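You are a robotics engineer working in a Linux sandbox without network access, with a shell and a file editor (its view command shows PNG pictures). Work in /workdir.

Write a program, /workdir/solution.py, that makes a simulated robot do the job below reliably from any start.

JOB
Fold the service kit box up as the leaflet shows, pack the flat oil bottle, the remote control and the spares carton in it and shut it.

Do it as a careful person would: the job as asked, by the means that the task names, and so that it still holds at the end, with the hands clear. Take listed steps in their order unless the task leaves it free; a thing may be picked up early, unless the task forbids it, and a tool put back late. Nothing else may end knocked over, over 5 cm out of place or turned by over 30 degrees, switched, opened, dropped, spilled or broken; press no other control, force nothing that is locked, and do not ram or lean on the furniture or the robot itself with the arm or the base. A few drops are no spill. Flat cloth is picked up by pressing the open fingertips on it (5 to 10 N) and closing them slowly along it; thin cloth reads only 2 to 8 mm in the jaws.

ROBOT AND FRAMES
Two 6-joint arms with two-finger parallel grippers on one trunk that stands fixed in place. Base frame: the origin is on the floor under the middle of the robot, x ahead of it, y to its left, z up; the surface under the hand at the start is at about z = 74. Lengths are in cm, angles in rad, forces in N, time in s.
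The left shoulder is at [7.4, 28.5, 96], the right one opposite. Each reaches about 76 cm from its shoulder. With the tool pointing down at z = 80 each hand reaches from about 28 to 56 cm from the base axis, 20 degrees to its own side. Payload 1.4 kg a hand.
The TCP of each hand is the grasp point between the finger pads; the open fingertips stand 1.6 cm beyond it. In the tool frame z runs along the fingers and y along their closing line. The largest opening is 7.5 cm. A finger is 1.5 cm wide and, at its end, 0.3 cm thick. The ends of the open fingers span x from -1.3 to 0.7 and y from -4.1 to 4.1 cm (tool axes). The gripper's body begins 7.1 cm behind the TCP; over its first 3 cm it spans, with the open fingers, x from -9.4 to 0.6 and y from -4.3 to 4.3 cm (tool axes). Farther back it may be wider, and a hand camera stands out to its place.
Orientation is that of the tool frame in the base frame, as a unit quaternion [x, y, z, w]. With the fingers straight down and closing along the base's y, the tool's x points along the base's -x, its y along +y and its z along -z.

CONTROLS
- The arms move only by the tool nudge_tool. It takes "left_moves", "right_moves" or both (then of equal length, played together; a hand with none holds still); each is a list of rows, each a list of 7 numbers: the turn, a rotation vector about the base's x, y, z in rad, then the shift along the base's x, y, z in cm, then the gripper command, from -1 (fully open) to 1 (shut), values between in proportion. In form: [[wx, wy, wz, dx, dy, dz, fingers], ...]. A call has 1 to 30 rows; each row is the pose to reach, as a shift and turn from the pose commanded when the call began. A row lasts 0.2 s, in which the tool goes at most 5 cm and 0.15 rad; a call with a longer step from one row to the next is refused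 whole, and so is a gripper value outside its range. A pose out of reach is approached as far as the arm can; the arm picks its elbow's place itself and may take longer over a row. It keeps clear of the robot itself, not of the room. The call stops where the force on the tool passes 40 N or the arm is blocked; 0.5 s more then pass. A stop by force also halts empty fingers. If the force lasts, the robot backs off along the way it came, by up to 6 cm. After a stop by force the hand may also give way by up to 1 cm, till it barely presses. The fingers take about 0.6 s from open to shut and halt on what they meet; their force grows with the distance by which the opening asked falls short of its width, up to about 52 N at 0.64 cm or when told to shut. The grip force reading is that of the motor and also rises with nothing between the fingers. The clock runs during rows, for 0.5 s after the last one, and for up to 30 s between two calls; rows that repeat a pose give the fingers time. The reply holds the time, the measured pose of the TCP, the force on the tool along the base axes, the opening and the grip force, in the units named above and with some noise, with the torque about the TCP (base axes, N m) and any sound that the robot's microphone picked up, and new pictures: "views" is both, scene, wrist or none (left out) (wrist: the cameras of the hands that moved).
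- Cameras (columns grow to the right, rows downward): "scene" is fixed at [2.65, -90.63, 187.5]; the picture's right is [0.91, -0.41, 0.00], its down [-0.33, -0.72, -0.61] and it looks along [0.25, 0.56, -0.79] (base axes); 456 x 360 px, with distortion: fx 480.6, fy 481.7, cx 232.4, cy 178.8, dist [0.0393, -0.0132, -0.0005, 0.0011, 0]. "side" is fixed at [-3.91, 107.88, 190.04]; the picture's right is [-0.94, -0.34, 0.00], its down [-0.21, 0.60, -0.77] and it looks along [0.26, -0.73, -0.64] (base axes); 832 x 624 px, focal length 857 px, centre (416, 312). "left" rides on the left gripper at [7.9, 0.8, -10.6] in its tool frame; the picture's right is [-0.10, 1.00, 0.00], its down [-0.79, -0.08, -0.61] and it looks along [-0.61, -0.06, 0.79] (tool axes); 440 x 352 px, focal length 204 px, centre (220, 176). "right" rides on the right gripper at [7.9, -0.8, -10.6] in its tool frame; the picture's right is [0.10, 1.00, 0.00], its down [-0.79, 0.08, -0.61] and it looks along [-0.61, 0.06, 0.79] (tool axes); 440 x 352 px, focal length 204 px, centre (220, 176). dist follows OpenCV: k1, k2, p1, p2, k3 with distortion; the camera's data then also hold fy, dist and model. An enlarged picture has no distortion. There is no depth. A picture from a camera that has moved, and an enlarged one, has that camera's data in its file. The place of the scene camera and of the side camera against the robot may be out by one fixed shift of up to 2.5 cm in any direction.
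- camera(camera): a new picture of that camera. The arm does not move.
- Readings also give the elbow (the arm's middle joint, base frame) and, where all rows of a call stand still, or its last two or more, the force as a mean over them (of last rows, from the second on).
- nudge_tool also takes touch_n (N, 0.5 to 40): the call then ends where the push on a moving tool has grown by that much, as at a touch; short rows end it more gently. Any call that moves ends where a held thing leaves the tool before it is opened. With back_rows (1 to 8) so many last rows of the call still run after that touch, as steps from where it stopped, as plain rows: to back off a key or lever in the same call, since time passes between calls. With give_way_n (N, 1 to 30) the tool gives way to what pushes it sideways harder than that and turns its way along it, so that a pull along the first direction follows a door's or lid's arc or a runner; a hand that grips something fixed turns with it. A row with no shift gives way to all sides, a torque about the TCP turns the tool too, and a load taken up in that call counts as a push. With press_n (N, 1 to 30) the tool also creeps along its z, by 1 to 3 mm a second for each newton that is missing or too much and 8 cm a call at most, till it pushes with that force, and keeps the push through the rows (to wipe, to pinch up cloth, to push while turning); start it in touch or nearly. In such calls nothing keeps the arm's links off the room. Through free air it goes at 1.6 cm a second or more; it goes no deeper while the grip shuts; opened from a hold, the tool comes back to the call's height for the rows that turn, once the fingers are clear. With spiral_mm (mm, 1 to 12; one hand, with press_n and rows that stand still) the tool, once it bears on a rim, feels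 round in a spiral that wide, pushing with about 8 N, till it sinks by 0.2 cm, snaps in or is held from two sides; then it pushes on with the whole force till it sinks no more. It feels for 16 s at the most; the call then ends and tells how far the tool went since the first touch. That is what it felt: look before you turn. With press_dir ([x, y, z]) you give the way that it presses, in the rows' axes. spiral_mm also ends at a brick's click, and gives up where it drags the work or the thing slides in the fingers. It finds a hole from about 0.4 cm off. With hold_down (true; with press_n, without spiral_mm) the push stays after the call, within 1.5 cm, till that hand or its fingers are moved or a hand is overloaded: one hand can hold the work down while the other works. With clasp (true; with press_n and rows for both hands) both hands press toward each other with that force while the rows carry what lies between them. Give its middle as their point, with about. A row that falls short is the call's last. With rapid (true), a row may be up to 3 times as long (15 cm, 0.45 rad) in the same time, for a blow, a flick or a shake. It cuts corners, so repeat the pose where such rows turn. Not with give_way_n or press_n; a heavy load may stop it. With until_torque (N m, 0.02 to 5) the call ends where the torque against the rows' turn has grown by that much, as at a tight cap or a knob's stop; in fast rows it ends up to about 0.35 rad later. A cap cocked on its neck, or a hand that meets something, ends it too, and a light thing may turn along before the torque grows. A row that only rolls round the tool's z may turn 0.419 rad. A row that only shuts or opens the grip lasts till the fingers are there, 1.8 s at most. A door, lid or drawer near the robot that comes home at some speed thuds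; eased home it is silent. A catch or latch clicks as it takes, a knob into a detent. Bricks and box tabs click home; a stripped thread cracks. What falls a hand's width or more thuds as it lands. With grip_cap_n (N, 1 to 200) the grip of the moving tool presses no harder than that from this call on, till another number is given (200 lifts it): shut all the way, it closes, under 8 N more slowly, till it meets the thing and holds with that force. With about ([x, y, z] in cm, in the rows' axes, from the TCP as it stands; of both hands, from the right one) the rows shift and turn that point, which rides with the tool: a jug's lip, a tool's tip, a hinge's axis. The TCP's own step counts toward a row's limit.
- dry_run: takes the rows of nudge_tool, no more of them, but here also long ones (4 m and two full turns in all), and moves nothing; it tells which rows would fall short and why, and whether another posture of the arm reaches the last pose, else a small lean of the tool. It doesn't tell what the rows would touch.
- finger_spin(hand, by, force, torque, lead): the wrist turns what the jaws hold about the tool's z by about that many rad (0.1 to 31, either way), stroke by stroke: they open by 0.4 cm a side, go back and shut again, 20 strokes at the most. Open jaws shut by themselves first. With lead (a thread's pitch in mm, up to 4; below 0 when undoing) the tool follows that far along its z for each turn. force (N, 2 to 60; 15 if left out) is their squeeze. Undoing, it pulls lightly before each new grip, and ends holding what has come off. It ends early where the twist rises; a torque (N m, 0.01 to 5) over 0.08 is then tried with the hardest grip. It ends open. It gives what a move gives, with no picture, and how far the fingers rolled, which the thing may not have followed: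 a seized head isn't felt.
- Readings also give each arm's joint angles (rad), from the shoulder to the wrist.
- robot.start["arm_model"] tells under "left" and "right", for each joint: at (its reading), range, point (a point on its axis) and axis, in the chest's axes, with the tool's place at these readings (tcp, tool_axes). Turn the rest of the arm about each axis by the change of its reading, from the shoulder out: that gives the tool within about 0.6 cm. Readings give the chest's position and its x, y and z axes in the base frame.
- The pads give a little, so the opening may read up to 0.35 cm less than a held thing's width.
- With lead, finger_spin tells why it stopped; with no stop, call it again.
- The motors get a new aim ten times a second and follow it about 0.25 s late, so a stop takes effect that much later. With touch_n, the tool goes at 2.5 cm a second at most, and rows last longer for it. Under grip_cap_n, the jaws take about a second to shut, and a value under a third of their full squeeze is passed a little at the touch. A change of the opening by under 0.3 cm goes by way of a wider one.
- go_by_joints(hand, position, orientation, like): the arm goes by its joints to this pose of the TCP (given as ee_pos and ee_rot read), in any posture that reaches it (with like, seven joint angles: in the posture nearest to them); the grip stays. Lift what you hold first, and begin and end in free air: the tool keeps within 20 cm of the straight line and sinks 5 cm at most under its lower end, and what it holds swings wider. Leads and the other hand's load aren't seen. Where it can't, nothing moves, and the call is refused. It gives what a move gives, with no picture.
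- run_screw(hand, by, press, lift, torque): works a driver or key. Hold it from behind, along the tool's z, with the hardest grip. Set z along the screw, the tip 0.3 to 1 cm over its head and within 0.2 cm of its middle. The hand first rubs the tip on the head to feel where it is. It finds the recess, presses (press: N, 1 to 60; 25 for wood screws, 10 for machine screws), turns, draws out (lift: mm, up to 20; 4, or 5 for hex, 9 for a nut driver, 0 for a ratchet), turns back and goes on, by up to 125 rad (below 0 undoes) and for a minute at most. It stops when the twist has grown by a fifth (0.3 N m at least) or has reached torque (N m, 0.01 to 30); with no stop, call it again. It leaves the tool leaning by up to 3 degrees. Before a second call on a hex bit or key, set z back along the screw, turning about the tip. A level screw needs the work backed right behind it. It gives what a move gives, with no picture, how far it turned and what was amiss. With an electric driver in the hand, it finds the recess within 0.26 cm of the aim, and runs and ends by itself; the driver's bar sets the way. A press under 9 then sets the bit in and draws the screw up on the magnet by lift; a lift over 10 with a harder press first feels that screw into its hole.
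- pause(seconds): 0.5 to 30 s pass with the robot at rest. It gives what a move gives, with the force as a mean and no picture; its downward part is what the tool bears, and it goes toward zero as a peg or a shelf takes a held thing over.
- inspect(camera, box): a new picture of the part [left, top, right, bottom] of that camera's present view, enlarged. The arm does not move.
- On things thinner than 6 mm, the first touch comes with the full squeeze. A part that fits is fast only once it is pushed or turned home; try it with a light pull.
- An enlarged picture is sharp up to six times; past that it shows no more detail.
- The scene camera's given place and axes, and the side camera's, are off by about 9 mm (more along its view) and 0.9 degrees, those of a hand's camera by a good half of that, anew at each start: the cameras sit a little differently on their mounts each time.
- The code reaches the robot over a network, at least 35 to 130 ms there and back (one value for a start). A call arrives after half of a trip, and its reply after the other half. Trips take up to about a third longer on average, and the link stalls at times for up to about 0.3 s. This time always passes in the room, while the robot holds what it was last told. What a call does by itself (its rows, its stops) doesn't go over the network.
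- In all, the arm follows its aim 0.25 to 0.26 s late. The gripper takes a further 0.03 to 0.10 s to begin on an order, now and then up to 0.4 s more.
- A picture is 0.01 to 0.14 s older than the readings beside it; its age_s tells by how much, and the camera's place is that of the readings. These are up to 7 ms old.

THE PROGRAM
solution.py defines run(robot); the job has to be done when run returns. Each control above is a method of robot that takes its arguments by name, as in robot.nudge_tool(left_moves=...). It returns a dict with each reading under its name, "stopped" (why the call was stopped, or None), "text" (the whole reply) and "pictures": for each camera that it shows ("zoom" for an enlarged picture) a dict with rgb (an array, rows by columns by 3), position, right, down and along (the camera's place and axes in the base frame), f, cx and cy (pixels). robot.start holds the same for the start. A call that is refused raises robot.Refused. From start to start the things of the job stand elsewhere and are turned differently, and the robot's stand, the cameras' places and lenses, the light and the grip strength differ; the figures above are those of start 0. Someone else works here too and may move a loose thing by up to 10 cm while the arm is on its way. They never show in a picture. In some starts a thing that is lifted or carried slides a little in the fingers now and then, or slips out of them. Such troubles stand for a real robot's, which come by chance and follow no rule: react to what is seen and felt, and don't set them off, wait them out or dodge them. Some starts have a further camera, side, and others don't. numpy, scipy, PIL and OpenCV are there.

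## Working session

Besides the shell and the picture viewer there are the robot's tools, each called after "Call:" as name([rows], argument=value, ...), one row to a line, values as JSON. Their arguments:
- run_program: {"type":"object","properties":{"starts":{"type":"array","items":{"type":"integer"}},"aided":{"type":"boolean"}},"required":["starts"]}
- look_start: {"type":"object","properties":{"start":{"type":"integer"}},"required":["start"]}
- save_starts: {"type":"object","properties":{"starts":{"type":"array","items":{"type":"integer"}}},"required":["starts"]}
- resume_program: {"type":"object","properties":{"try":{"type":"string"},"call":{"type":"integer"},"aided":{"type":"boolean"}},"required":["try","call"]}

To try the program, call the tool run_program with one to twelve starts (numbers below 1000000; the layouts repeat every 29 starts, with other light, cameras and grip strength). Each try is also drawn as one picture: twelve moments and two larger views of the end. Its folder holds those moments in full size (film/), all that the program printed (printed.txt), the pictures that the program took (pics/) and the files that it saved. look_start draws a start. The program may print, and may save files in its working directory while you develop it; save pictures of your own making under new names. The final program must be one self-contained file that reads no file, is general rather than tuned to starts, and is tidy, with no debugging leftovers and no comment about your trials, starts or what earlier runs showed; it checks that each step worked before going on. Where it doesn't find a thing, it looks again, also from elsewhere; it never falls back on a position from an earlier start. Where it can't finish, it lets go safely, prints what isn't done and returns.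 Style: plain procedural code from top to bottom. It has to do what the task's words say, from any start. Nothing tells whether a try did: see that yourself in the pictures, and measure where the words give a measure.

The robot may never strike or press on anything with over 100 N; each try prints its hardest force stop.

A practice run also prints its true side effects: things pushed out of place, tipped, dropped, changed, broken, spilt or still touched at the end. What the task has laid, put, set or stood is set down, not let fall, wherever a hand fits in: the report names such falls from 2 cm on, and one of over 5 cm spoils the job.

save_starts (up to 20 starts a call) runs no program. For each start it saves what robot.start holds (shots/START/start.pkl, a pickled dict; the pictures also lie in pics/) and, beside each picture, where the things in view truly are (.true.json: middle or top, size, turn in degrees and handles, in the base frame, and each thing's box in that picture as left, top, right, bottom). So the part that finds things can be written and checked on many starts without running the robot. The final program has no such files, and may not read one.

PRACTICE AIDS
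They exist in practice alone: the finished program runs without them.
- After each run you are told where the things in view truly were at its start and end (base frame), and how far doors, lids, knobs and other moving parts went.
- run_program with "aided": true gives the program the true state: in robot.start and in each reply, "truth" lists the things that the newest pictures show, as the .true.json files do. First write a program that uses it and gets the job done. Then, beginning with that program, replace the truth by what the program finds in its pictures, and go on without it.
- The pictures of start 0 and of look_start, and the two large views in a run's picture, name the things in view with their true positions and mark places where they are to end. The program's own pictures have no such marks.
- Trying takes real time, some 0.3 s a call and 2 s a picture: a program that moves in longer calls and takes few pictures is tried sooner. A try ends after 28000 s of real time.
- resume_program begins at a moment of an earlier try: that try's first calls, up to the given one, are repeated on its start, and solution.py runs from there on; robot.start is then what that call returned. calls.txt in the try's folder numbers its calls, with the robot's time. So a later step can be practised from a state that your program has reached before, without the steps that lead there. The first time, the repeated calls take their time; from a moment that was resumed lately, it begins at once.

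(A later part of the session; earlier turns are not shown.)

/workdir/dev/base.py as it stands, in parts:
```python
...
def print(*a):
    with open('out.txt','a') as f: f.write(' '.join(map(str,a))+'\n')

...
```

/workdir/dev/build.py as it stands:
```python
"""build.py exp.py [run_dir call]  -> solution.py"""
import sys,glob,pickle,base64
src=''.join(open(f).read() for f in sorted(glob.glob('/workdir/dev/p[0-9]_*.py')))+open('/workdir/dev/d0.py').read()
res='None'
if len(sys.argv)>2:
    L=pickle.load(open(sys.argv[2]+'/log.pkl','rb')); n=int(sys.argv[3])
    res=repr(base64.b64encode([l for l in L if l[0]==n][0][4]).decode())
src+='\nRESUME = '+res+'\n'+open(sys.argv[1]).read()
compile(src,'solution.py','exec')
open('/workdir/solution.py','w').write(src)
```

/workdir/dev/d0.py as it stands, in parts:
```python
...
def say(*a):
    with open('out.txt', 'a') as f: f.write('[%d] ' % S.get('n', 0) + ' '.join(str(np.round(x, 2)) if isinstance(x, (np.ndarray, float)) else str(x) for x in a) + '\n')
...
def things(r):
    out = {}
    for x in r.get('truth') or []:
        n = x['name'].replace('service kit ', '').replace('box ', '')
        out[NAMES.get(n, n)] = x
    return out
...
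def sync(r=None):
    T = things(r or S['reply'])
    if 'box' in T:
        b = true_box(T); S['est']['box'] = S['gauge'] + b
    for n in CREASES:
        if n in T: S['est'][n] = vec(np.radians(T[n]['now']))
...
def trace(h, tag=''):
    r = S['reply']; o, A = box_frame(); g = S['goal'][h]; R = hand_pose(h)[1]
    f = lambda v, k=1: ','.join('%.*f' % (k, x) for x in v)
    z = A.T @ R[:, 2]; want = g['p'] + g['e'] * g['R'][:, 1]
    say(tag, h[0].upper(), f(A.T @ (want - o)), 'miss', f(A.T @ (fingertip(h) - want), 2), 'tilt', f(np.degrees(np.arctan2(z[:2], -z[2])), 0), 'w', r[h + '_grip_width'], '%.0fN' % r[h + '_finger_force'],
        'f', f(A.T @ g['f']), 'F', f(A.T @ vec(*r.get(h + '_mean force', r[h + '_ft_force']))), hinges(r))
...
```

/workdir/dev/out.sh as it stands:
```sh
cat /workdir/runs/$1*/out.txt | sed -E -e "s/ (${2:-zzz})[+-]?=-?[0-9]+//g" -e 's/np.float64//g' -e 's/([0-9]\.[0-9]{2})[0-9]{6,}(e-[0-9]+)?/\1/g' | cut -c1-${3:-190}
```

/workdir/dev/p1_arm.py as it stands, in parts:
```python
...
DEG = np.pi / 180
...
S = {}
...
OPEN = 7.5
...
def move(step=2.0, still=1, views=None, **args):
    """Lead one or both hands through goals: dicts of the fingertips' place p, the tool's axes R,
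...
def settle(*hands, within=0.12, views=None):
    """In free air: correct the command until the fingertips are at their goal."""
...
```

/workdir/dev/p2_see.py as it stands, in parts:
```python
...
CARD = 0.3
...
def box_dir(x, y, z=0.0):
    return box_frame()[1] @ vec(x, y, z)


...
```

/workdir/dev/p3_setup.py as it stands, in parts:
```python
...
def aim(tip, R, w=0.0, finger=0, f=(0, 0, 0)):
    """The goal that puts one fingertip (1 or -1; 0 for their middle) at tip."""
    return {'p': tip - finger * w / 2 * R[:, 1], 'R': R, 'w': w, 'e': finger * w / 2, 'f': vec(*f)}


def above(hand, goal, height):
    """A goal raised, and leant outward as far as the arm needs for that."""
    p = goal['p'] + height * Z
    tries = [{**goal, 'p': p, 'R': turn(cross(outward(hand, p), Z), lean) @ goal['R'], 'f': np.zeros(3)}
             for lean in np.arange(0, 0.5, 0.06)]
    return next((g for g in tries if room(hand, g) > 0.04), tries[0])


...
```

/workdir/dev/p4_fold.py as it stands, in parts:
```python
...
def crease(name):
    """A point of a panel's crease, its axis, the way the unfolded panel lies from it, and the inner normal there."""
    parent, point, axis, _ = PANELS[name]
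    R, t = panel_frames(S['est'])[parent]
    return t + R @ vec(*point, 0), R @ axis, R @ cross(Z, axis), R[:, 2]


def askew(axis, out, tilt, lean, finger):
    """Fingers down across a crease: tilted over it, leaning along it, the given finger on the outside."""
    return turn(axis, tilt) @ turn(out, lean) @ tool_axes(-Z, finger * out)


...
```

Call:
resume_program(try="042_start7", call=321, aided=true)

```text
start 7: the program ran to its end; ended at 900 s after 83 calls; force stops 0; side effects: none; picture: runs/043_start7/film.png
truly, at the start (base frame, cm): service kit box middle [41.3, -7.9, 74.1], turned -10.0 degrees; flat oil bottle middle [42.3, -39.9, 75.0], turned 101.0 degrees; service kit box inside top [41.3, -7.7, 74.3], turned -10.0 degrees; remote control middle [30.0, -34.9, 74.8], turned -107.0 degrees; spares carton middle [30.3, 27.5, 75.0], turned -177.0 degrees; service kit box left back ear middle [30.9, 4.7, 74.1], turned to 0.0 degrees (shut 90.0, open 0.0); service kit box inner wall middle [38.4, -23.6, 74.1], turned to -0.0 degrees (shut 90.0, open 0.0); service kit box wall top middle [38.9, -21.0, 74.1], turned to -0.0 degrees (shut 90.0, open 0.0); service kit box front wall middle [39.4, -18.3, 74.1], turned to -0.0 degrees (shut 90.0, open 0.0); service kit box left side middle [28.9, -5.6, 74.1], turned to 0.0 degrees (shut 90.0, open 0.0); service kit box left front ear middle [27.0, -16.2, 74.1], turned to -0.0 degrees (shut 90.0, open 0.0); service kit box left lid wing middle [33.7, 14.8, 74.1], turned to 0.0 degrees (shut 90.0, open 0.0); service kit box back wall middle [43.2, 2.5, 74.1], turned to -0.0 degrees (shut 90.0, open 0.0); service kit box right front ear middle [51.7, -20.7, 74.1], turned to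 -0.0 degrees (shut 90.0, open 0.0); service kit box lid middle [45.0, 12.4, 74.1], turned to 0.0 degrees (shut 90.0, open 0.0); service kit box right side middle [53.7, -10.1, 74.1], turned to 0.0 degrees (shut 90.0, open 0.0)
truly, at the end (base frame, cm): service kit box middle [40.6, -7.9, 74.1], turned -1.0 degrees; flat oil bottle middle [42.3, -39.9, 75.0], turned 101.0 degrees; service kit box inside top [40.6, -7.8, 74.3], turned -1.0 degrees; remote control middle [30.0, -34.9, 74.8], turned -107.0 degrees; spares carton middle [29.1, 28.0, 75.0], turned 167.0 degrees; service kit box lid flap middle [41.2, 20.1, 76.1], turned to 97.1 degrees (shut 90.0, open 0.0); service kit box left lid wing middle [30.8, 13.2, 75.9], turned to 71.9 degrees (shut 90.0, open 0.0); red lead middle [31.0, 46.7, 74.3]; service kit box wall top middle [40.4, -15.8, 79.0], turned to 79.9 degrees (shut 90.0, open 0.0); service kit box front wall middle [40.4, -16.1, 76.6], turned to 89.5 degrees (shut 90.0, open 0.0); service kit box lid middle [41.1, 12.7, 74.1], turned to -0.0 degrees (shut 90.0, open 0.0); service kit box inner wall middle [40.4, -15.4, 76.7], turned to 99.2 degrees (shut 90.0, open 0.0); service kit box left side middle [30.4, -7.7, 76.6], turned to 90.0 degrees (shut 90.0, open 0.0); red plug middle [28.6, 57.3, 74.6], turned 0.0 degrees; red plug middle [33.4, 57.3, 74.6], turned 0.0 degrees; service kit box left back ear middle [33.2, 0.7, 76.5], turned to 75.6 degrees (shut 90.0, open 0.0)
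truly, parts that move: service kit box left back ear turns from 90 (shut) to 0 (open) degrees: 0 at the start, 0 to 76.1 on the way, 75.6 at the end; service kit box inner wall turns from 90 (shut) to 0 (open) degrees: -0 at the start, -0 to 99.2 on the way, 99.2 at the end; service kit box wall top turns from 90 (shut) to 0 (open) degrees: -0 at the start, -0 to 79.9 on the way, 79.9 at the end; service kit box front wall turns from 90 (shut) to 0 (open) degrees: -0 at the start, -0 to 89.5 on the way, 89.5 at the end; service kit box left side turns from 90 (shut) to 0 (open) degrees: 0 at the start, 0 to 90.2 on the way, 90 at the end; service kit box left front ear turns from 90 (shut) to 0 (open) degrees: -0 at the start, -0 to 89.6 on the way, 89.6 at the end; service kit box left lid wing turns from 90 (shut) to 0 (open) degrees: 0 at the start, 0 to 141.1 on the way, 71.9 at the end; service kit box back wall turns from 90 (shut) to 0 (open) degrees: -0 at the start, -0.3 to -0 on the way, -0 at the end
```

```bash
cd /workdir; sh dev/out.sh 043 'front|top|inner|side|ear|rear'
```

```text
[322] fold wing+ left [22, (0.19), 1] 30
[328]  L 8.6,22.0,0.2 miss 0.34,-0.54,-0.15 tilt -2,10 w 7.36 0N f -1.8,0.0,-22.0 F -3.6,0.7,22.2 flap=87 wing+=1 box [38.7, -7.7, 74.2] -1.0 t0
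[329]  L 8.4,22.0,0.2 miss 0.42,-0.65,-0.27 tilt -2,10 w 5.68 12N f -1.8,0.0,-22.0 F 2.1,0.1,20.1 flap=87 wing+=1 box [39.0, -7.7, 74.2] -1.0 t0
[329] inside 2.03
[330]  L 7.7,22.0,0.3 miss -0.44,-0.74,-0.38 tilt 7,9 w 4.32 0N f -1.8,0.0,-22.0 F 2.5,-0.3,20.7 flap=87 wing+=1
[330] angle 73.01
[331] 34.77 L 7.7,22.0,1.0 miss -0.05,-0.06,-0.06 tilt 8,12 w 7.5 0N f 0.0,0.0,0.0 F -0.9,0.1,-1.4 flap=87 wing+=1 box [38.8, -7.7, 74.2] -1.0 t0
[336]  L 8.5,22.0,0.2 miss 0.09,-0.52,-0.14 tilt -2,10 w 7.46 0N f -1.8,-0.0,-22.0 F -2.3,-0.2,23.6 flap=87 wing+=1
[337]  L 8.3,22.0,0.2 miss 0.34,-0.67,-0.28 tilt -2,10 w 6.04 10N f -1.8,-0.0,-22.0 F 2.9,-0.6,20.4 flap=87 wing+=1 wing-=1 box [39.0, -7.7, 74.2] -1.0 t0
[337] inside 2.39
[338]  L 7.1,22.0,0.3 miss -0.37,-0.68,-0.44 tilt 7,9 w 4.54 0N f -1.8,-0.0,-22.0 F 2.3,0.6,19.0 flap=87 wing+=1 wing-=1
[338] angle 74.88
[339] 35.84 L 7.1,22.0,1.0 miss 0.04,-0.03,-0.05 tilt 8,11 w 7.5 0N f 0.0,0.0,0.0 F 0.3,-0.1,0.4 flap=87 wing+=1 wing-=1 box [38.8, -7.7, 74.2] -1.0 t0
[344]  L 8.4,22.1,0.2 miss 0.10,-0.44,-0.19 tilt -2,10 w 7.48 0N f -1.8,-0.0,-22.0 F -2.0,1.0,24.0 flap=87 wing+=1 wing-=1
[345]  L 8.2,22.1,0.2 miss 0.43,-0.60,-0.27 tilt -2,10 w 6.16 13N f -1.8,-0.0,-22.0 F 2.7,0.1,20.5 flap=87 wing+=1 wing-=1 box [39.0, -7.6, 74.2] -1.0 t0
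[345] inside 2.51
[346]  L 6.9,22.0,0.3 miss -0.37,-0.68,-0.46 tilt 8,9 w 4.78 0N f -1.8,-0.0,-22.0 F 2.7,0.1,20.1 flap=87 wing+=1 wing-=1 box [39.1, -7.6, 74.2] -1.0 t0
[346] angle 72.08
[347] 34.25 L 6.9,22.0,1.0 miss -0.45,0.21,-0.42 tilt 7,12 w 7.5 0N f 0.0,0.0,0.0 F -0.1,-0.2,-1.6 flap=87 wing+=1 wing-=1 box [38.9, -7.7, 74.2] -1.0 t0
[350]  L 8.2,22.1,0.2 miss 0.16,-0.55,-0.20 tilt -2,11 w 7.46 0N f -1.8,-0.0,-22.0 F -4.9,1.9,22.8 flap=87 wing+=1 wing-=1
[351]  L 8.0,22.1,0.2 miss 0.45,-0.66,-0.32 tilt -2,10 w 6.16 11N f -1.8,-0.0,-22.0 F 3.5,-0.3,20.0 flap=87 wing+=1 wing-=1 box [39.1, -7.6, 74.2] -1.0 t0
[351] inside 2.51
[352]  L 6.8,22.1,0.3 miss -0.11,-0.77,-0.44 tilt 7,9 w 4.8 0N f -1.8,-0.0,-22.0 F 2.5,0.5,19.7 flap=87 wing+=1 wing-=1
[352] angle 71.65
[353] 34.0 L 6.8,22.1,1.0 miss -0.08,0.03,-0.09 tilt 8,12 w 7.48 0N f 0.0,0.0,0.0 F -0.5,0.1,0.1 flap=87 wing+=1 wing-=1 box [38.9, -7.6, 74.2] -1.0 t0
[354] fold wing- left [22, (-1.11), -1] 35
[360]  L -8.6,22.0,0.2 miss 0.01,-0.30,-0.12 tilt 2,-1 w 7.44 0N f 1.8,0.0,-22.0 F 2.8,-1.0,23.9 flap=87 wing+=1 wing-=1
[361]  L -8.4,22.0,0.2 miss -0.22,-0.35,-0.15 tilt 2,-0 w 6.76 16N f 1.8,0.0,-22.0 F -4.1,-0.5,22.5 flap=87 wing+=1 wing-=2 box [38.8, -7.6, 74.2] -1.0 t0
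[361] inside 3.11
[362]  L -6.6,22.0,0.3 miss -0.42,-0.21,-0.28 tilt -11,-0 w 6.56 14N f 1.8,0.0,-22.0 F -3.8,-0.4,21.4 flap=87 wing+=1 wing-=24
[363]  L -6.6,22.0,0.3 miss -0.00,-0.16,-0.66 tilt -23,-0 w 4.92 0N f 1.8,0.0,-22.0 F -3.0,-0.1,19.7 flap=87 wing+=1 wing-=13 box [38.7, -7.6, 74.2] -1.0 t0
[363] angle 81.81
[364] 39.79 L -6.6,22.0,1.0 miss 0.09,-0.26,0.06 tilt -22,-1 w 7.5 0N f 0.0,0.0,0.0 F 0.9,0.0,-1.0 flap=87 wing+=1 wing-=13
[367]  L -6.6,22.1,0.3 miss 0.05,-0.06,-0.13 tilt 0,-0 w 7.5 0N f 1.8,-0.0,-22.0 F -0.2,1.0,21.9 flap=87 wing+=1 wing-=13
[368]  L -6.6,22.1,0.3 miss -0.36,-0.05,-0.17 tilt -1,0 w 6.6 13N f 1.8,-0.0,-22.0 F -2.4,-0.9,20.3 flap=87 wing+=1 wing-=16
[369]  L -6.6,22.1,0.3 miss -0.48,0.10,-0.30 tilt -13,0 w 5.96 8N f 1.8,-0.0,-22.0 F -2.5,0.0,20.2 flap=87 wing+=1 wing-=33 box [38.7, -7.7, 74.2] -1.0 t0
[370]  L -6.6,22.1,0.3 miss -0.80,0.26,-0.45 tilt -25,1 w 5.36 6N f 1.8,-0.0,-22.0 F -3.3,0.6,18.9 flap=87 wing+=1 wing-=46 box [38.8, -7.7, 74.2] -1.0 t0
[371]  L -6.6,22.1,0.3 miss -1.42,0.39,-0.78 tilt -38,1 w 4.1 5N f 1.8,-0.0,-22.0 F -4.5,0.8,17.1 flap=87 wing+=1 wing-=53 box [39.0, -7.8, 74.2] -2.0 t0
[371] angle 91.35
[372] 45.23 L -6.6,22.1,1.0 miss -0.31,-0.17,-0.02 tilt -35,-0 w 7.5 0N f 0.0,0.0,0.0 F 0.6,-0.3,-1.1 flap=87 wing+=1 wing-=28 box [39.3, -8.1, 74.2] -3.0 t0
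[374]  L -7.5,22.3,0.3 miss -0.00,-0.15,-0.11 tilt 0,-0 w 7.48 0N f 1.8,0.0,-22.0 F -0.9,0.4,22.5 flap=87 wing+=1 wing-=28
[375]  L -7.5,22.3,0.3 miss 0.19,0.02,-0.22 tilt -0,0 w 5.72 6N f 1.8,0.0,-22.0 F -2.0,-0.7,21.5 flap=87 wing+=1 wing-=28 box [39.2, -8.1, 74.2] -3.0 t0
[376]  L -7.5,22.3,0.3 miss -0.07,0.14,-0.39 tilt -12,-0 w 5.0 7N f 1.8,0.0,-22.0 F -2.0,-0.4,19.7 flap=87 wing+=1 wing-=47
[377]  L -7.5,22.3,0.3 miss -0.35,0.21,-0.55 tilt -24,-0 w 4.48 6N f 1.8,0.0,-22.0 F -3.0,0.7,19.6 flap=87 wing+=1 wing-=65
[378]  L -7.5,22.3,0.3 miss -0.77,0.30,-0.55 tilt -37,-0 w 3.72 4N f 1.8,0.0,-22.0 F -4.4,1.2,19.2 flap=87 wing+=1 wing-=83 box [39.3, -8.1, 74.2] -3.0 t0
[378] angle 102.12
[379] 51.37 L -7.5,22.3,1.0 miss -0.08,-0.17,0.03 tilt -35,-2 w 7.5 0N f 0.0,0.0,0.0 F -1.7,0.8,-0.1 flap=87 wing+=1 wing-=41 box [39.3, -8.2, 74.2] -3.0 t0
[382]  L -7.6,22.4,0.3 miss 0.03,-0.25,-0.13 tilt 0,-1 w 7.04 0N f 1.8,0.1,-22.0 F 0.7,0.0,23.1 flap=87 wing+=1 wing-=41
[383]  L -7.6,22.4,0.3 miss 0.57,-0.19,-0.16 tilt 1,-0 w 4.74 3N f 1.8,0.1,-22.0 F -1.3,-0.3,20.4 flap=87 wing+=1 wing-=50
[384]  L -7.6,22.4,0.3 miss 0.62,-0.08,-0.43 tilt -10,-0 w 3.3 1N f 1.8,0.1,-22.0 F -2.1,0.3,19.0 flap=87 wing+=1 wing-=82
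[385]  L -7.6,22.4,0.3 miss 0.43,0.05,-0.72 tilt -23,0 w 1.96 0N f 1.8,0.1,-22.0 F -2.7,0.9,19.1 flap=87 wing+=1 wing-=112
[386]  L -7.6,22.4,0.3 miss -0.12,0.18,-0.77 tilt -36,-1 w 0.86 9N f 1.8,0.1,-22.0 F -4.2,1.2,18.7 flap=87 wing+=1 wing-=141
[386] angle 145.88
[387] STOP stopped in row 3 (left hand): the held thing left the tool; the commanded pose is now the measured one
[387] 1.33 L -9.2,22.7,0.3 miss 0.00,0.00,0.00 tilt -39,-1 w 0.76 2N f 0.0,0.0,0.0 F -4.5,2.3,19.9 flap=87 wing+=1 wing-=119 box [40.3, -7.8, 74.1] -1.0 t0
[389]  L -7.6,22.4,8.3 miss 0.79,-0.16,-0.81 tilt -8,-1 w 5.48 0N f 0.0,0.0,0.0 F 0.0,-0.3,-1.5 flap=87 wing+=1 wing-=72 box [40.6, -7.9, 74.2] -1.0 t0
[389] fold flap left [0, (-1.11), 1] 40
[396]  L 0.0,25.0,0.3 miss 0.09,-0.21,-0.41 tilt 0,0 w 4.14 0N f 0.0,-1.8,-22.0 F 1.2,2.1,22.5 flap=87 wing+=1 wing-=72
[397]  L 0.0,25.0,0.3 miss 0.01,-0.12,-0.43 tilt -0,-0 w 3.38 8N f 0.0,-1.8,-22.0 F -0.2,2.5,20.6 flap=91 wing+=1 wing-=72
[398]  L 0.0,25.0,0.3 miss -0.06,-0.54,-0.47 tilt -0,12 w 2.52 5N f 0.0,-1.8,-22.0 F -1.1,2.9,20.1 flap=144 wing+=1 wing-=72
[399]  L 0.0,25.0,0.3 miss -0.05,-0.88,-0.64 tilt 0,24 w 1.56 8N f 0.0,-1.8,-22.0 F -1.0,2.1,20.2 flap=156 wing+=1 wing-=72
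[400]  L 0.0,25.0,0.3 miss -0.12,-0.67,-0.65 tilt -0,39 w 0.92 24N f 0.0,-1.8,-22.0 F -1.1,2.5,20.0 flap=161 wing+=1 wing-=72
[400] angle 147.95
[401] 0.6 L 0.0,25.0,0.3 miss -0.10,-0.24,-0.32 tilt -1,39 w 0.9 23N f 0.0,-1.8,-22.0 F -1.0,4.0,20.5 flap=162 wing+=1 wing-=72
[403]  L 0.0,25.0,8.3 miss -0.09,0.02,0.09 tilt 0,10 w 5.46 0N f 0.0,0.0,0.0 F -0.0,0.7,-1.3 flap=97 wing+=1 wing-=72 box [40.6, -7.9, 74.1] -1.0 t0
[405] flap peek flap=97 wing-=72
```

```bash
cd /workdir; cat > dev/e33.py <<'E'
def main(robot):
    sync(); name, hand = 'wing+', 'left'
    length = 4.05
    def attempt(cap, N, inside, lean, t0, inward, share, place=22, finger=1):
        at, axis, out, up = crease(name); along = box_dir(0, 1)
        def pose(tilt, w, press=0.0):
            goal = aim(at + place * along - inside * out + CARD / 2 * up, askew(axis, out, tilt * DEG, lean, finger), w + 0.6, -finger, -press * (Z + inward / N * out))
            return {**goal, 'w': w}
        say('--- cap', cap, 'N', N, 'inside', inside, 'lean', lean, 't0', t0, 'inward', inward, 'share', share)
        span = inside + length - 0.3
        start = pose(t0, min(span + 1.0, OPEN))
        move(**{hand: above(hand, start, 0.7)}); settle(hand)
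        move(step=0.4, still=1, **{hand: [start, {'f': pose(t0, span, N)['f'], 'e': share * start['e']}]})
        g = pose(t0, span, N)
        move(still=7, grip_cap_n=cap, **{hand: {**g, 'w': 0, 'e': share * g['e']}}, views=V); trace(hand)
        for tilt in (t0, 1, 5, 11):
            move(still=2, **{hand: {**pose(tilt, span, N), 'w': 0}}, views=V); trace(hand)
            if S['reply'][hand + '_grip_width'] < 3: break
        ok = things(S['reply'])[name]['now'] > 8
        if ok: move(still=1, **{hand: {**pose(t0, span, N), 'w': 0}})
        move(still=2, grip_cap_n=200, **{hand: {'f': np.zeros(3), 'w': OPEN}})
        move(**{hand: above(hand, start, 1.5)}, views=V); trace(hand); sync()
    attempt(17, 22, 2.4, 0.19, -3, 2, 0.6)
    attempt(21, 25, 2.4, 0.19, -3, 3, 0.8)
    attempt(13, 22, 2.4, 0.19, -3, 2, 0.8)
    attempt(17, 22, 1.4, 0.19, -4, 2, 0.8)
E
python3 dev/build.py dev/e33.py runs/043_start7 353
```

```text
(no output)
```

Call:
resume_program(try="043_start7", call=353, aided=true)

```text
start 7: the program ran to its end; ended at 841 s after 36 calls; force stops 0; side effects: none; picture: runs/044_start7/film.png
truly, at the start (base frame, cm): service kit box middle [41.3, -7.9, 74.1], turned -10.0 degrees; flat oil bottle middle [42.3, -39.9, 75.0], turned 101.0 degrees; service kit box inside top [41.3, -7.7, 74.3], turned -10.0 degrees; remote control middle [30.0, -34.9, 74.8], turned -107.0 degrees; spares carton middle [30.3, 27.5, 75.0], turned -177.0 degrees; service kit box left back ear middle [30.9, 4.7, 74.1], turned to 0.0 degrees (shut 90.0, open 0.0); service kit box inner wall middle [38.4, -23.6, 74.1], turned to -0.0 degrees (shut 90.0, open 0.0); service kit box wall top middle [38.9, -21.0, 74.1], turned to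 -0.0 degrees (shut 90.0, open 0.0); service kit box front wall middle [39.4, -18.3, 74.1], turned to -0.0 degrees (shut 90.0, open 0.0); service kit box left side middle [28.9, -5.6, 74.1], turned to 0.0 degrees (shut 90.0, open 0.0); service kit box left front ear middle [27.0, -16.2, 74.1], turned to -0.0 degrees (shut 90.0, open 0.0); service kit box left lid wing middle [33.7, 14.8, 74.1], turned to 0.0 degrees (shut 90.0, open 0.0); service kit box back wall middle [43.2, 2.5, 74.1], turned to -0.0 degrees (shut 90.0, open 0.0); service kit box right front ear middle [51.7, -20.7, 74.1], turned to -0.0 degrees (shut 90.0, open 0.0); service kit box lid middle [45.0, 12.4, 74.1], turned to 0.0 degrees (shut 90.0, open 0.0); service kit box right side middle [53.7, -10.1, 74.1], turned to 0.0 degrees (shut 90.0, open 0.0)
truly, at the end (base frame, cm): service kit box middle [35.6, -10.8, 74.1], turned 9.0 degrees; flat oil bottle middle [42.3, -39.9, 75.0], turned 101.0 degrees; service kit box inside top [35.6, -10.7, 74.3], turned 9.0 degrees; remote control middle [30.0, -34.9, 74.8], turned -107.0 degrees; spares carton middle [29.1, 28.0, 75.0], turned 167.0 degrees; service kit box right lid wing middle [43.6, 11.7, 74.1], turned to -0.0 degrees (shut 90.0, open 0.0); service kit box lid middle [32.2, 9.5, 74.2], turned to -0.0 degrees (shut 90.0, open 0.0); service kit box lid flap middle [31.0, 17.1, 76.1], turned to 87.2 degrees (shut 90.0, open 0.0); service kit box right back ear middle [41.6, -1.4, 76.6], turned to 79.4 degrees (shut 90.0, open 0.0); service kit box back wall middle [33.9, -0.4, 74.2], turned to 0.0 degrees (shut 90.0, open 0.0); service kit box right side middle [45.6, -9.2, 76.6], turned to 89.9 degrees (shut 90.0, open 0.0); service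 kit box wall top middle [36.9, -18.6, 79.0], turned to 79.8 degrees (shut 90.0, open 0.0); service kit box left back ear middle [26.8, -3.7, 76.5], turned to 75.7 degrees (shut 90.0, open 0.0); service kit box left lid wing middle [20.8, 7.9, 74.2], turned to 0.8 degrees (shut 90.0, open 0.0); service kit box front wall middle [36.9, -18.9, 76.6], turned to 89.5 degrees (shut 90.0, open 0.0); service kit box inner wall middle [36.8, -18.2, 76.7], turned to 99.2 degrees (shut 90.0, open 0.0)
truly, parts that move: service kit box left back ear turns from 90 (shut) to 0 (open) degrees: 0 at the start, 0 to 75.7 on the way, 75.7 at the end; service kit box inner wall turns from 90 (shut) to 0 (open) degrees: -0 at the start, -0 to 99.2 on the way, 99.2 at the end; service kit box wall top turns from 90 (shut) to 0 (open) degrees: -0 at the start, -0 to 79.8 on the way, 79.8 at the end; service kit box front wall turns from 90 (shut) to 0 (open) degrees: -0 at the start, -0 to 89.5 on the way, 89.5 at the end; service kit box left side turns from 90 (shut) to 0 (open) degrees: 0 at the start, 0 to 90.1 on the way, 90.1 at the end; service kit box left front ear turns from 90 (shut) to 0 (open) degrees: -0 at the start, -0 to -0 on the way, -0 at the end; service kit box left lid wing turns from 90 (shut) to 0 (open) degrees: 0 at the start, 0 to 0.9 on the way, 0.8 at the end; service kit box back wall turns from 90 (shut) to 0 (open) degrees: -0 at the start, -0.1 to -0 on the way, 0 at the end
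```

```bash
cd /workdir; sh dev/out.sh 044 'front|top|inner|side|ear|rear|flap'
```

```text
[353] --- cap 17 N 22 inside 2.4 lean 0.19 t0 -3 inward 2 share 0.6
[359]  L 8.6,22.0,0.2 miss -2.52,-0.60,0.48 tilt -7,7 w 3.92 0N f -2.0,0.0,-22.0 F 2.8,0.5,4.9 wing-=1 box [38.2, -8.3, 74.1] 0.0 t0
[360]  L 7.3,22.0,0.3 miss -2.39,-0.91,0.42 tilt -6,6 w 1.1 0N f -2.0,0.0,-22.0 F 0.0,1.4,3.0 wing-=1 box [37.7, -8.8, 74.1] 2.0 t0
[362]  L 7.3,22.0,1.8 miss -1.00,0.25,5.97 tilt -4,12 w 7.1 0N f 0.0,0.0,0.0 F -3.9,2.1,-0.6 wing-=1 box [37.7, -8.7, 74.2] 2.0 t0
[362] --- cap 21 N 25 inside 2.4 lean 0.19 t0 -3 inward 3 share 0.8
[368]  L 8.0,22.0,0.3 miss -2.47,-0.69,0.49 tilt -6,6 w 3.62 1N f -3.0,0.0,-25.0 F 2.9,0.3,5.7 wing-=1 box [37.2, -9.3, 74.1] 3.0 t0
[369]  L 7.3,22.0,0.3 miss -2.50,-0.80,0.44 tilt -6,6 w 1.76 1N f -3.0,0.0,-25.0 F 2.1,0.8,3.9 wing-=1 box [36.8, -9.6, 74.2] 4.0 t0
[371]  L 7.3,22.0,1.8 miss -0.84,0.18,6.64 tilt -4,11 w 7.1 0N f 0.0,0.0,0.0 F -3.4,2.0,-0.3 wing-=1 box [36.7, -9.7, 74.1] 5.0 t0
[371] --- cap 13 N 22 inside 2.4 lean 0.19 t0 -3 inward 2 share 0.8
[377]  L 8.0,22.0,0.3 miss -2.35,-0.43,0.60 tilt -6,7 w 3.3 0N f -2.0,-0.0,-22.0 F 2.6,-0.8,2.4 wing-=1 box [36.2, -10.3, 74.1] 7.0 t0
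[378]  L 7.3,22.0,0.3 miss -2.64,-0.59,0.51 tilt -7,7 w 1.5 0N f -2.0,-0.0,-22.0 F -0.3,0.4,0.7 wing-=1 box [36.0, -10.4, 74.1] 8.0 t0
[380]  L 7.3,22.0,1.8 miss -0.54,0.43,6.60 tilt -4,11 w 7.16 0N f 0.0,0.0,0.0 F -1.1,2.2,-0.5 wing-=1 box [36.0, -10.4, 74.2] 8.0 t0
[380] --- cap 17 N 22 inside 1.4 lean 0.19 t0 -4 inward 2 share 0.8
[386]  L 8.9,22.0,0.3 miss -2.79,-0.53,0.63 tilt -8,7 w 2.36 0N f -2.0,0.0,-22.0 F 1.1,-0.1,1.4 wing-=1 box [35.6, -10.8, 74.1] 9.0 t0
[387]  L 8.3,22.0,0.3 miss -2.87,-0.67,0.60 tilt -8,7 w 0.0 0N f -2.0,0.0,-22.0 F -0.5,1.0,-0.2 wing-=1
[389]  L 8.3,22.0,1.8 miss -0.68,0.28,6.38 tilt -5,11 w 6.16 0N f 0.0,0.0,0.0 F -1.0,0.1,-1.5 wing-=1
```

```bash
cd /workdir; python3 - <<'E'
s=open('dev/build.py').read()
s=s.replace("""n=int(sys.argv[3])
    res=repr(base64.b64encode([l for l in L if l[0]==n][0][4]).decode())""","""n=int(sys.argv[3])
    off=L[-1][0]-int(open(sys.argv[2]+'/calls.txt').read().strip().split('\\n')[-1].split()[0])
    st=pickle.loads([l for l in L if l[0]==n+off][0][4]); st['n']=n; print('offset',off,[l[1] for l in L if l[0]==n+off])
    res=repr(base64.b64encode(pickle.dumps(st)).decode())""")
open('dev/build.py','w').write(s)
E
python3 dev/build.py dev/e33.py runs/043_start7 352
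```

```text
offset 1 ['nudge_tool']
```

Call:
resume_program(try="043_start7", call=352, aided=true)

```text
start 7: the program ran to its end; ended at 857 s after 47 calls; force stops 0; side effects: none; picture: runs/045_start7/film.png
truly, at the start (base frame, cm): service kit box middle [41.3, -7.9, 74.1], turned -10.0 degrees; flat oil bottle middle [42.3, -39.9, 75.0], turned 101.0 degrees; service kit box inside top [41.3, -7.7, 74.3], turned -10.0 degrees; remote control middle [30.0, -34.9, 74.8], turned -107.0 degrees; spares carton middle [30.3, 27.5, 75.0], turned -177.0 degrees; service kit box left back ear middle [30.9, 4.7, 74.1], turned to 0.0 degrees (shut 90.0, open 0.0); service kit box inner wall middle [38.4, -23.6, 74.1], turned to -0.0 degrees (shut 90.0, open 0.0); service kit box wall top middle [38.9, -21.0, 74.1], turned to -0.0 degrees (shut 90.0, open 0.0); service kit box front wall middle [39.4, -18.3, 74.1], turned to -0.0 degrees (shut 90.0, open 0.0); service kit box left side middle [28.9, -5.6, 74.1], turned to 0.0 degrees (shut 90.0, open 0.0); service kit box left front ear middle [27.0, -16.2, 74.1], turned to -0.0 degrees (shut 90.0, open 0.0); service kit box left lid wing middle [33.7, 14.8, 74.1], turned to 0.0 degrees (shut 90.0, open 0.0); service kit box back wall middle [43.2, 2.5, 74.1], turned to -0.0 degrees (shut 90.0, open 0.0); service kit box right front ear middle [51.7, -20.7, 74.1], turned to -0.0 degrees (shut 90.0, open 0.0); service kit box lid middle [45.0, 12.4, 74.1], turned to 0.0 degrees (shut 90.0, open 0.0); service kit box right side middle [53.7, -10.1, 74.1], turned to 0.0 degrees (shut 90.0, open 0.0)
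truly, at the end (base frame, cm): service kit box middle [38.4, -8.2, 74.2], turned 1.0 degrees; flat oil bottle middle [42.3, -39.9, 75.0], turned 101.0 degrees; service kit box inside top [38.4, -8.1, 74.3], turned 1.0 degrees; remote control middle [30.0, -34.9, 74.8], turned -107.0 degrees; spares carton middle [29.1, 28.0, 75.0], turned 167.0 degrees; service kit box right lid wing middle [49.6, 12.9, 74.2], turned to 0.4 degrees (shut 90.0, open 0.0); service kit box lid middle [38.1, 12.4, 74.1], turned to 0.0 degrees (shut 90.0, open 0.0); service kit box right back ear middle [45.8, 0.2, 76.6], turned to 79.4 degrees (shut 90.0, open 0.0); service kit box lid flap middle [38.0, 20.1, 76.1], turned to 87.2 degrees (shut 90.0, open 0.0); service kit box back wall middle [38.2, 2.3, 74.1], turned to -0.0 degrees (shut 90.0, open 0.0); service kit box right side middle [48.5, -8.1, 76.6], turned to 89.8 degrees (shut 90.0, open 0.0); service kit box left back ear middle [30.7, 0.2, 76.5], turned to 75.6 degrees (shut 90.0, open 0.0); service kit box left lid wing middle [26.5, 12.5, 74.2], turned to 0.9 degrees (shut 90.0, open 0.0); service kit box wall top middle [38.5, -16.1, 79.0], turned to 79.8 degrees (shut 90.0, open 0.0); service kit box front wall middle [38.5, -16.4, 76.6], turned to 89.5 degrees (shut 90.0, open 0.0); service kit box inner wall middle [38.5, -15.7, 76.7], turned to 99.2 degrees (shut 90.0, open 0.0)
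truly, parts that move: service kit box left back ear turns from 90 (shut) to 0 (open) degrees: 0 at the start, 0 to 75.7 on the way, 75.6 at the end; service kit box inner wall turns from 90 (shut) to 0 (open) degrees: -0 at the start, -0 to 99.2 on the way, 99.2 at the end; service kit box wall top turns from 90 (shut) to 0 (open) degrees: -0 at the start, -0 to 79.8 on the way, 79.8 at the end; service kit box front wall turns from 90 (shut) to 0 (open) degrees: -0 at the start, -0 to 89.5 on the way, 89.5 at the end; service kit box left side turns from 90 (shut) to 0 (open) degrees: 0 at the start, 0 to 90.1 on the way, 90 at the end; service kit box left front ear turns from 90 (shut) to 0 (open) degrees: -0 at the start, -0 to -0 on the way, -0 at the end; service kit box left lid wing turns from 90 (shut) to 0 (open) degrees: 0 at the start, 0 to 0.9 on the way, 0.9 at the end; service kit box back wall turns from 90 (shut) to 0 (open) degrees: -0 at the start, -0.1 to -0 on the way, -0 at the end
```

```bash
cd /workdir; sh dev/out.sh 045 'front|top|inner|side|ear|rear|flap'
```

```text
[352] --- cap 17 N 22 inside 2.4 lean 0.19 t0 -3 inward 2 share 0.6
[358]  L 8.6,22.0,0.2 miss 0.28,-0.51,-0.33 tilt -2,9 w 5.44 11N f -2.0,0.0,-22.0 F 2.5,0.2,20.3 wing+=1 wing-=1 box [39.1, -7.6, 74.2] -1.0 t0
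[359]  L 7.3,22.0,0.3 miss 0.35,-0.52,-0.32 tilt -2,9 w 5.32 12N f -2.0,0.0,-22.0 F 0.3,1.9,19.8 wing+=1 wing-=1
[360]  L 7.3,22.0,0.3 miss 0.31,-0.56,-0.38 tilt 1,9 w 5.32 12N f -2.0,0.0,-22.0 F 4.0,0.5,20.4 wing+=6 wing-=1
[361]  L 7.3,22.0,0.3 miss 0.29,-0.63,-0.40 tilt 5,9 w 5.3 11N f -2.0,0.0,-22.0 F 4.0,0.5,20.4 wing+=10 wing-=1
[362]  L 7.3,22.0,0.3 miss -0.74,-0.61,-0.61 tilt 10,9 w 3.0 0N f -2.0,0.0,-22.0 F 1.9,0.4,19.9 wing-=1 box [39.2, -7.6, 74.2] -2.0 t0
[364]  L 7.3,22.0,1.8 miss -0.28,0.09,-0.06 tilt -3,11 w 7.18 0N f 0.0,0.0,0.0 F -4.6,2.7,0.1 wing-=1 box [38.8, -7.8, 74.2] -1.0 t0
[364] --- cap 21 N 25 inside 2.4 lean 0.19 t0 -3 inward 3 share 0.8
[370]  L 8.0,22.0,0.3 miss 0.23,-0.85,-0.38 tilt -2,9 w 5.68 17N f -3.0,-0.0,-25.0 F 4.4,0.2,22.9 wing+=1 wing-=1 box [39.0, -7.8, 74.2] -1.0 t0
[371]  L 7.3,22.0,0.3 miss 0.40,-0.82,-0.31 tilt -2,9 w 5.46 15N f -3.0,-0.0,-25.0 F 4.1,0.9,22.9 wing+=2 wing-=1
[372]  L 7.3,22.0,0.3 miss 0.45,-0.95,-0.37 tilt 2,8 w 5.2 15N f -3.0,-0.0,-25.0 F 4.7,0.6,22.4 wing+=6 wing-=1
[373]  L 7.3,22.0,0.3 miss 0.09,-0.93,-0.51 tilt 5,8 w 3.9 0N f -3.0,-0.0,-25.0 F 4.3,0.5,22.6 wing+=1 wing-=1
[374]  L 7.3,22.0,0.3 miss -1.58,-1.09,-0.78 tilt 8,9 w 0.0 3N f -3.0,-0.0,-25.0 F 1.6,-0.4,22.2 wing+=1 wing-=1 box [39.2, -7.8, 74.2] -1.0 t0
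[376]  L 7.3,22.0,1.8 miss 0.09,-0.19,0.11 tilt -2,11 w 7.16 0N f 0.0,0.0,0.0 F -2.7,1.4,0.2 wing+=1 wing-=1 box [38.5, -8.0, 74.1] 0.0 t0
[376] --- cap 13 N 22 inside 2.4 lean 0.19 t0 -3 inward 2 share 0.8
[382]  L 8.0,22.0,0.3 miss 0.30,-0.69,-0.34 tilt -2,9 w 5.56 10N f -2.0,-0.0,-22.0 F 3.2,0.2,19.2 wing+=1 wing-=1 box [38.8, -8.0, 74.2] 0.0 t0
[383]  L 7.3,22.0,0.3 miss 0.31,-0.71,-0.38 tilt -2,9 w 5.56 11N f -2.0,-0.0,-22.0 F 0.2,1.2,19.3 wing+=1 wing-=1
[384]  L 7.3,22.0,0.3 miss 0.26,-0.78,-0.38 tilt 1,8 w 5.56 9N f -2.0,-0.0,-22.0 F 4.1,-0.5,19.8 wing+=5 wing-=1
[385]  L 7.3,22.0,0.3 miss 0.27,-0.82,-0.37 tilt 5,8 w 5.54 9N f -2.0,-0.0,-22.0 F 3.9,-0.1,19.7 wing+=10 wing-=1
[386]  L 7.3,22.0,0.3 miss -0.60,-0.90,-0.52 tilt 10,8 w 3.68 0N f -2.0,-0.0,-22.0 F 2.1,-0.1,19.2 wing+=1 wing-=1
[388]  L 7.3,22.0,1.8 miss 0.07,-0.02,0.28 tilt -3,11 w 7.18 0N f 0.0,0.0,0.0 F -4.5,3.0,0.1 wing+=1 wing-=1 box [38.5, -8.2, 74.1] 0.0 t0
[388] --- cap 17 N 22 inside 1.4 lean 0.19 t0 -4 inward 2 share 0.8
[393]  L 8.9,22.0,0.3 miss 0.39,-0.70,-0.31 tilt -3,9 w 4.42 12N f -2.0,-0.0,-22.0 F 3.6,-0.4,19.8 wing+=1 wing-=1 box [38.7, -8.1, 74.2] 0.0 t0
[394]  L 8.3,22.0,0.3 miss 0.37,-0.70,-0.34 tilt -3,9 w 4.42 12N f -2.0,-0.0,-22.0 F 0.3,1.4,18.5 wing+=1 wing-=1
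[395]  L 8.3,22.0,0.3 miss 0.39,-0.70,-0.36 tilt 2,8 w 4.42 11N f -2.0,-0.0,-22.0 F 4.1,-0.4,19.8 wing+=5 wing-=1
[396]  L 8.3,22.0,0.3 miss 0.35,-0.77,-0.36 tilt 5,8 w 4.4 11N f -2.0,-0.0,-22.0 F 4.3,-0.1,19.5 wing+=10 wing-=1
[397]  L 8.3,22.0,0.3 miss -0.61,-0.83,-0.55 tilt 10,8 w 2.28 0N f -2.0,-0.0,-22.0 F 2.7,-0.2,19.8 wing-=1
[399]  L 8.3,22.0,1.8 miss 0.08,-0.08,0.32 tilt -4,11 w 6.18 0N f 0.0,0.0,0.0 F -3.3,1.6,0.0 wing-=1 box [38.4, -8.2, 74.2] 1.0 t0
```

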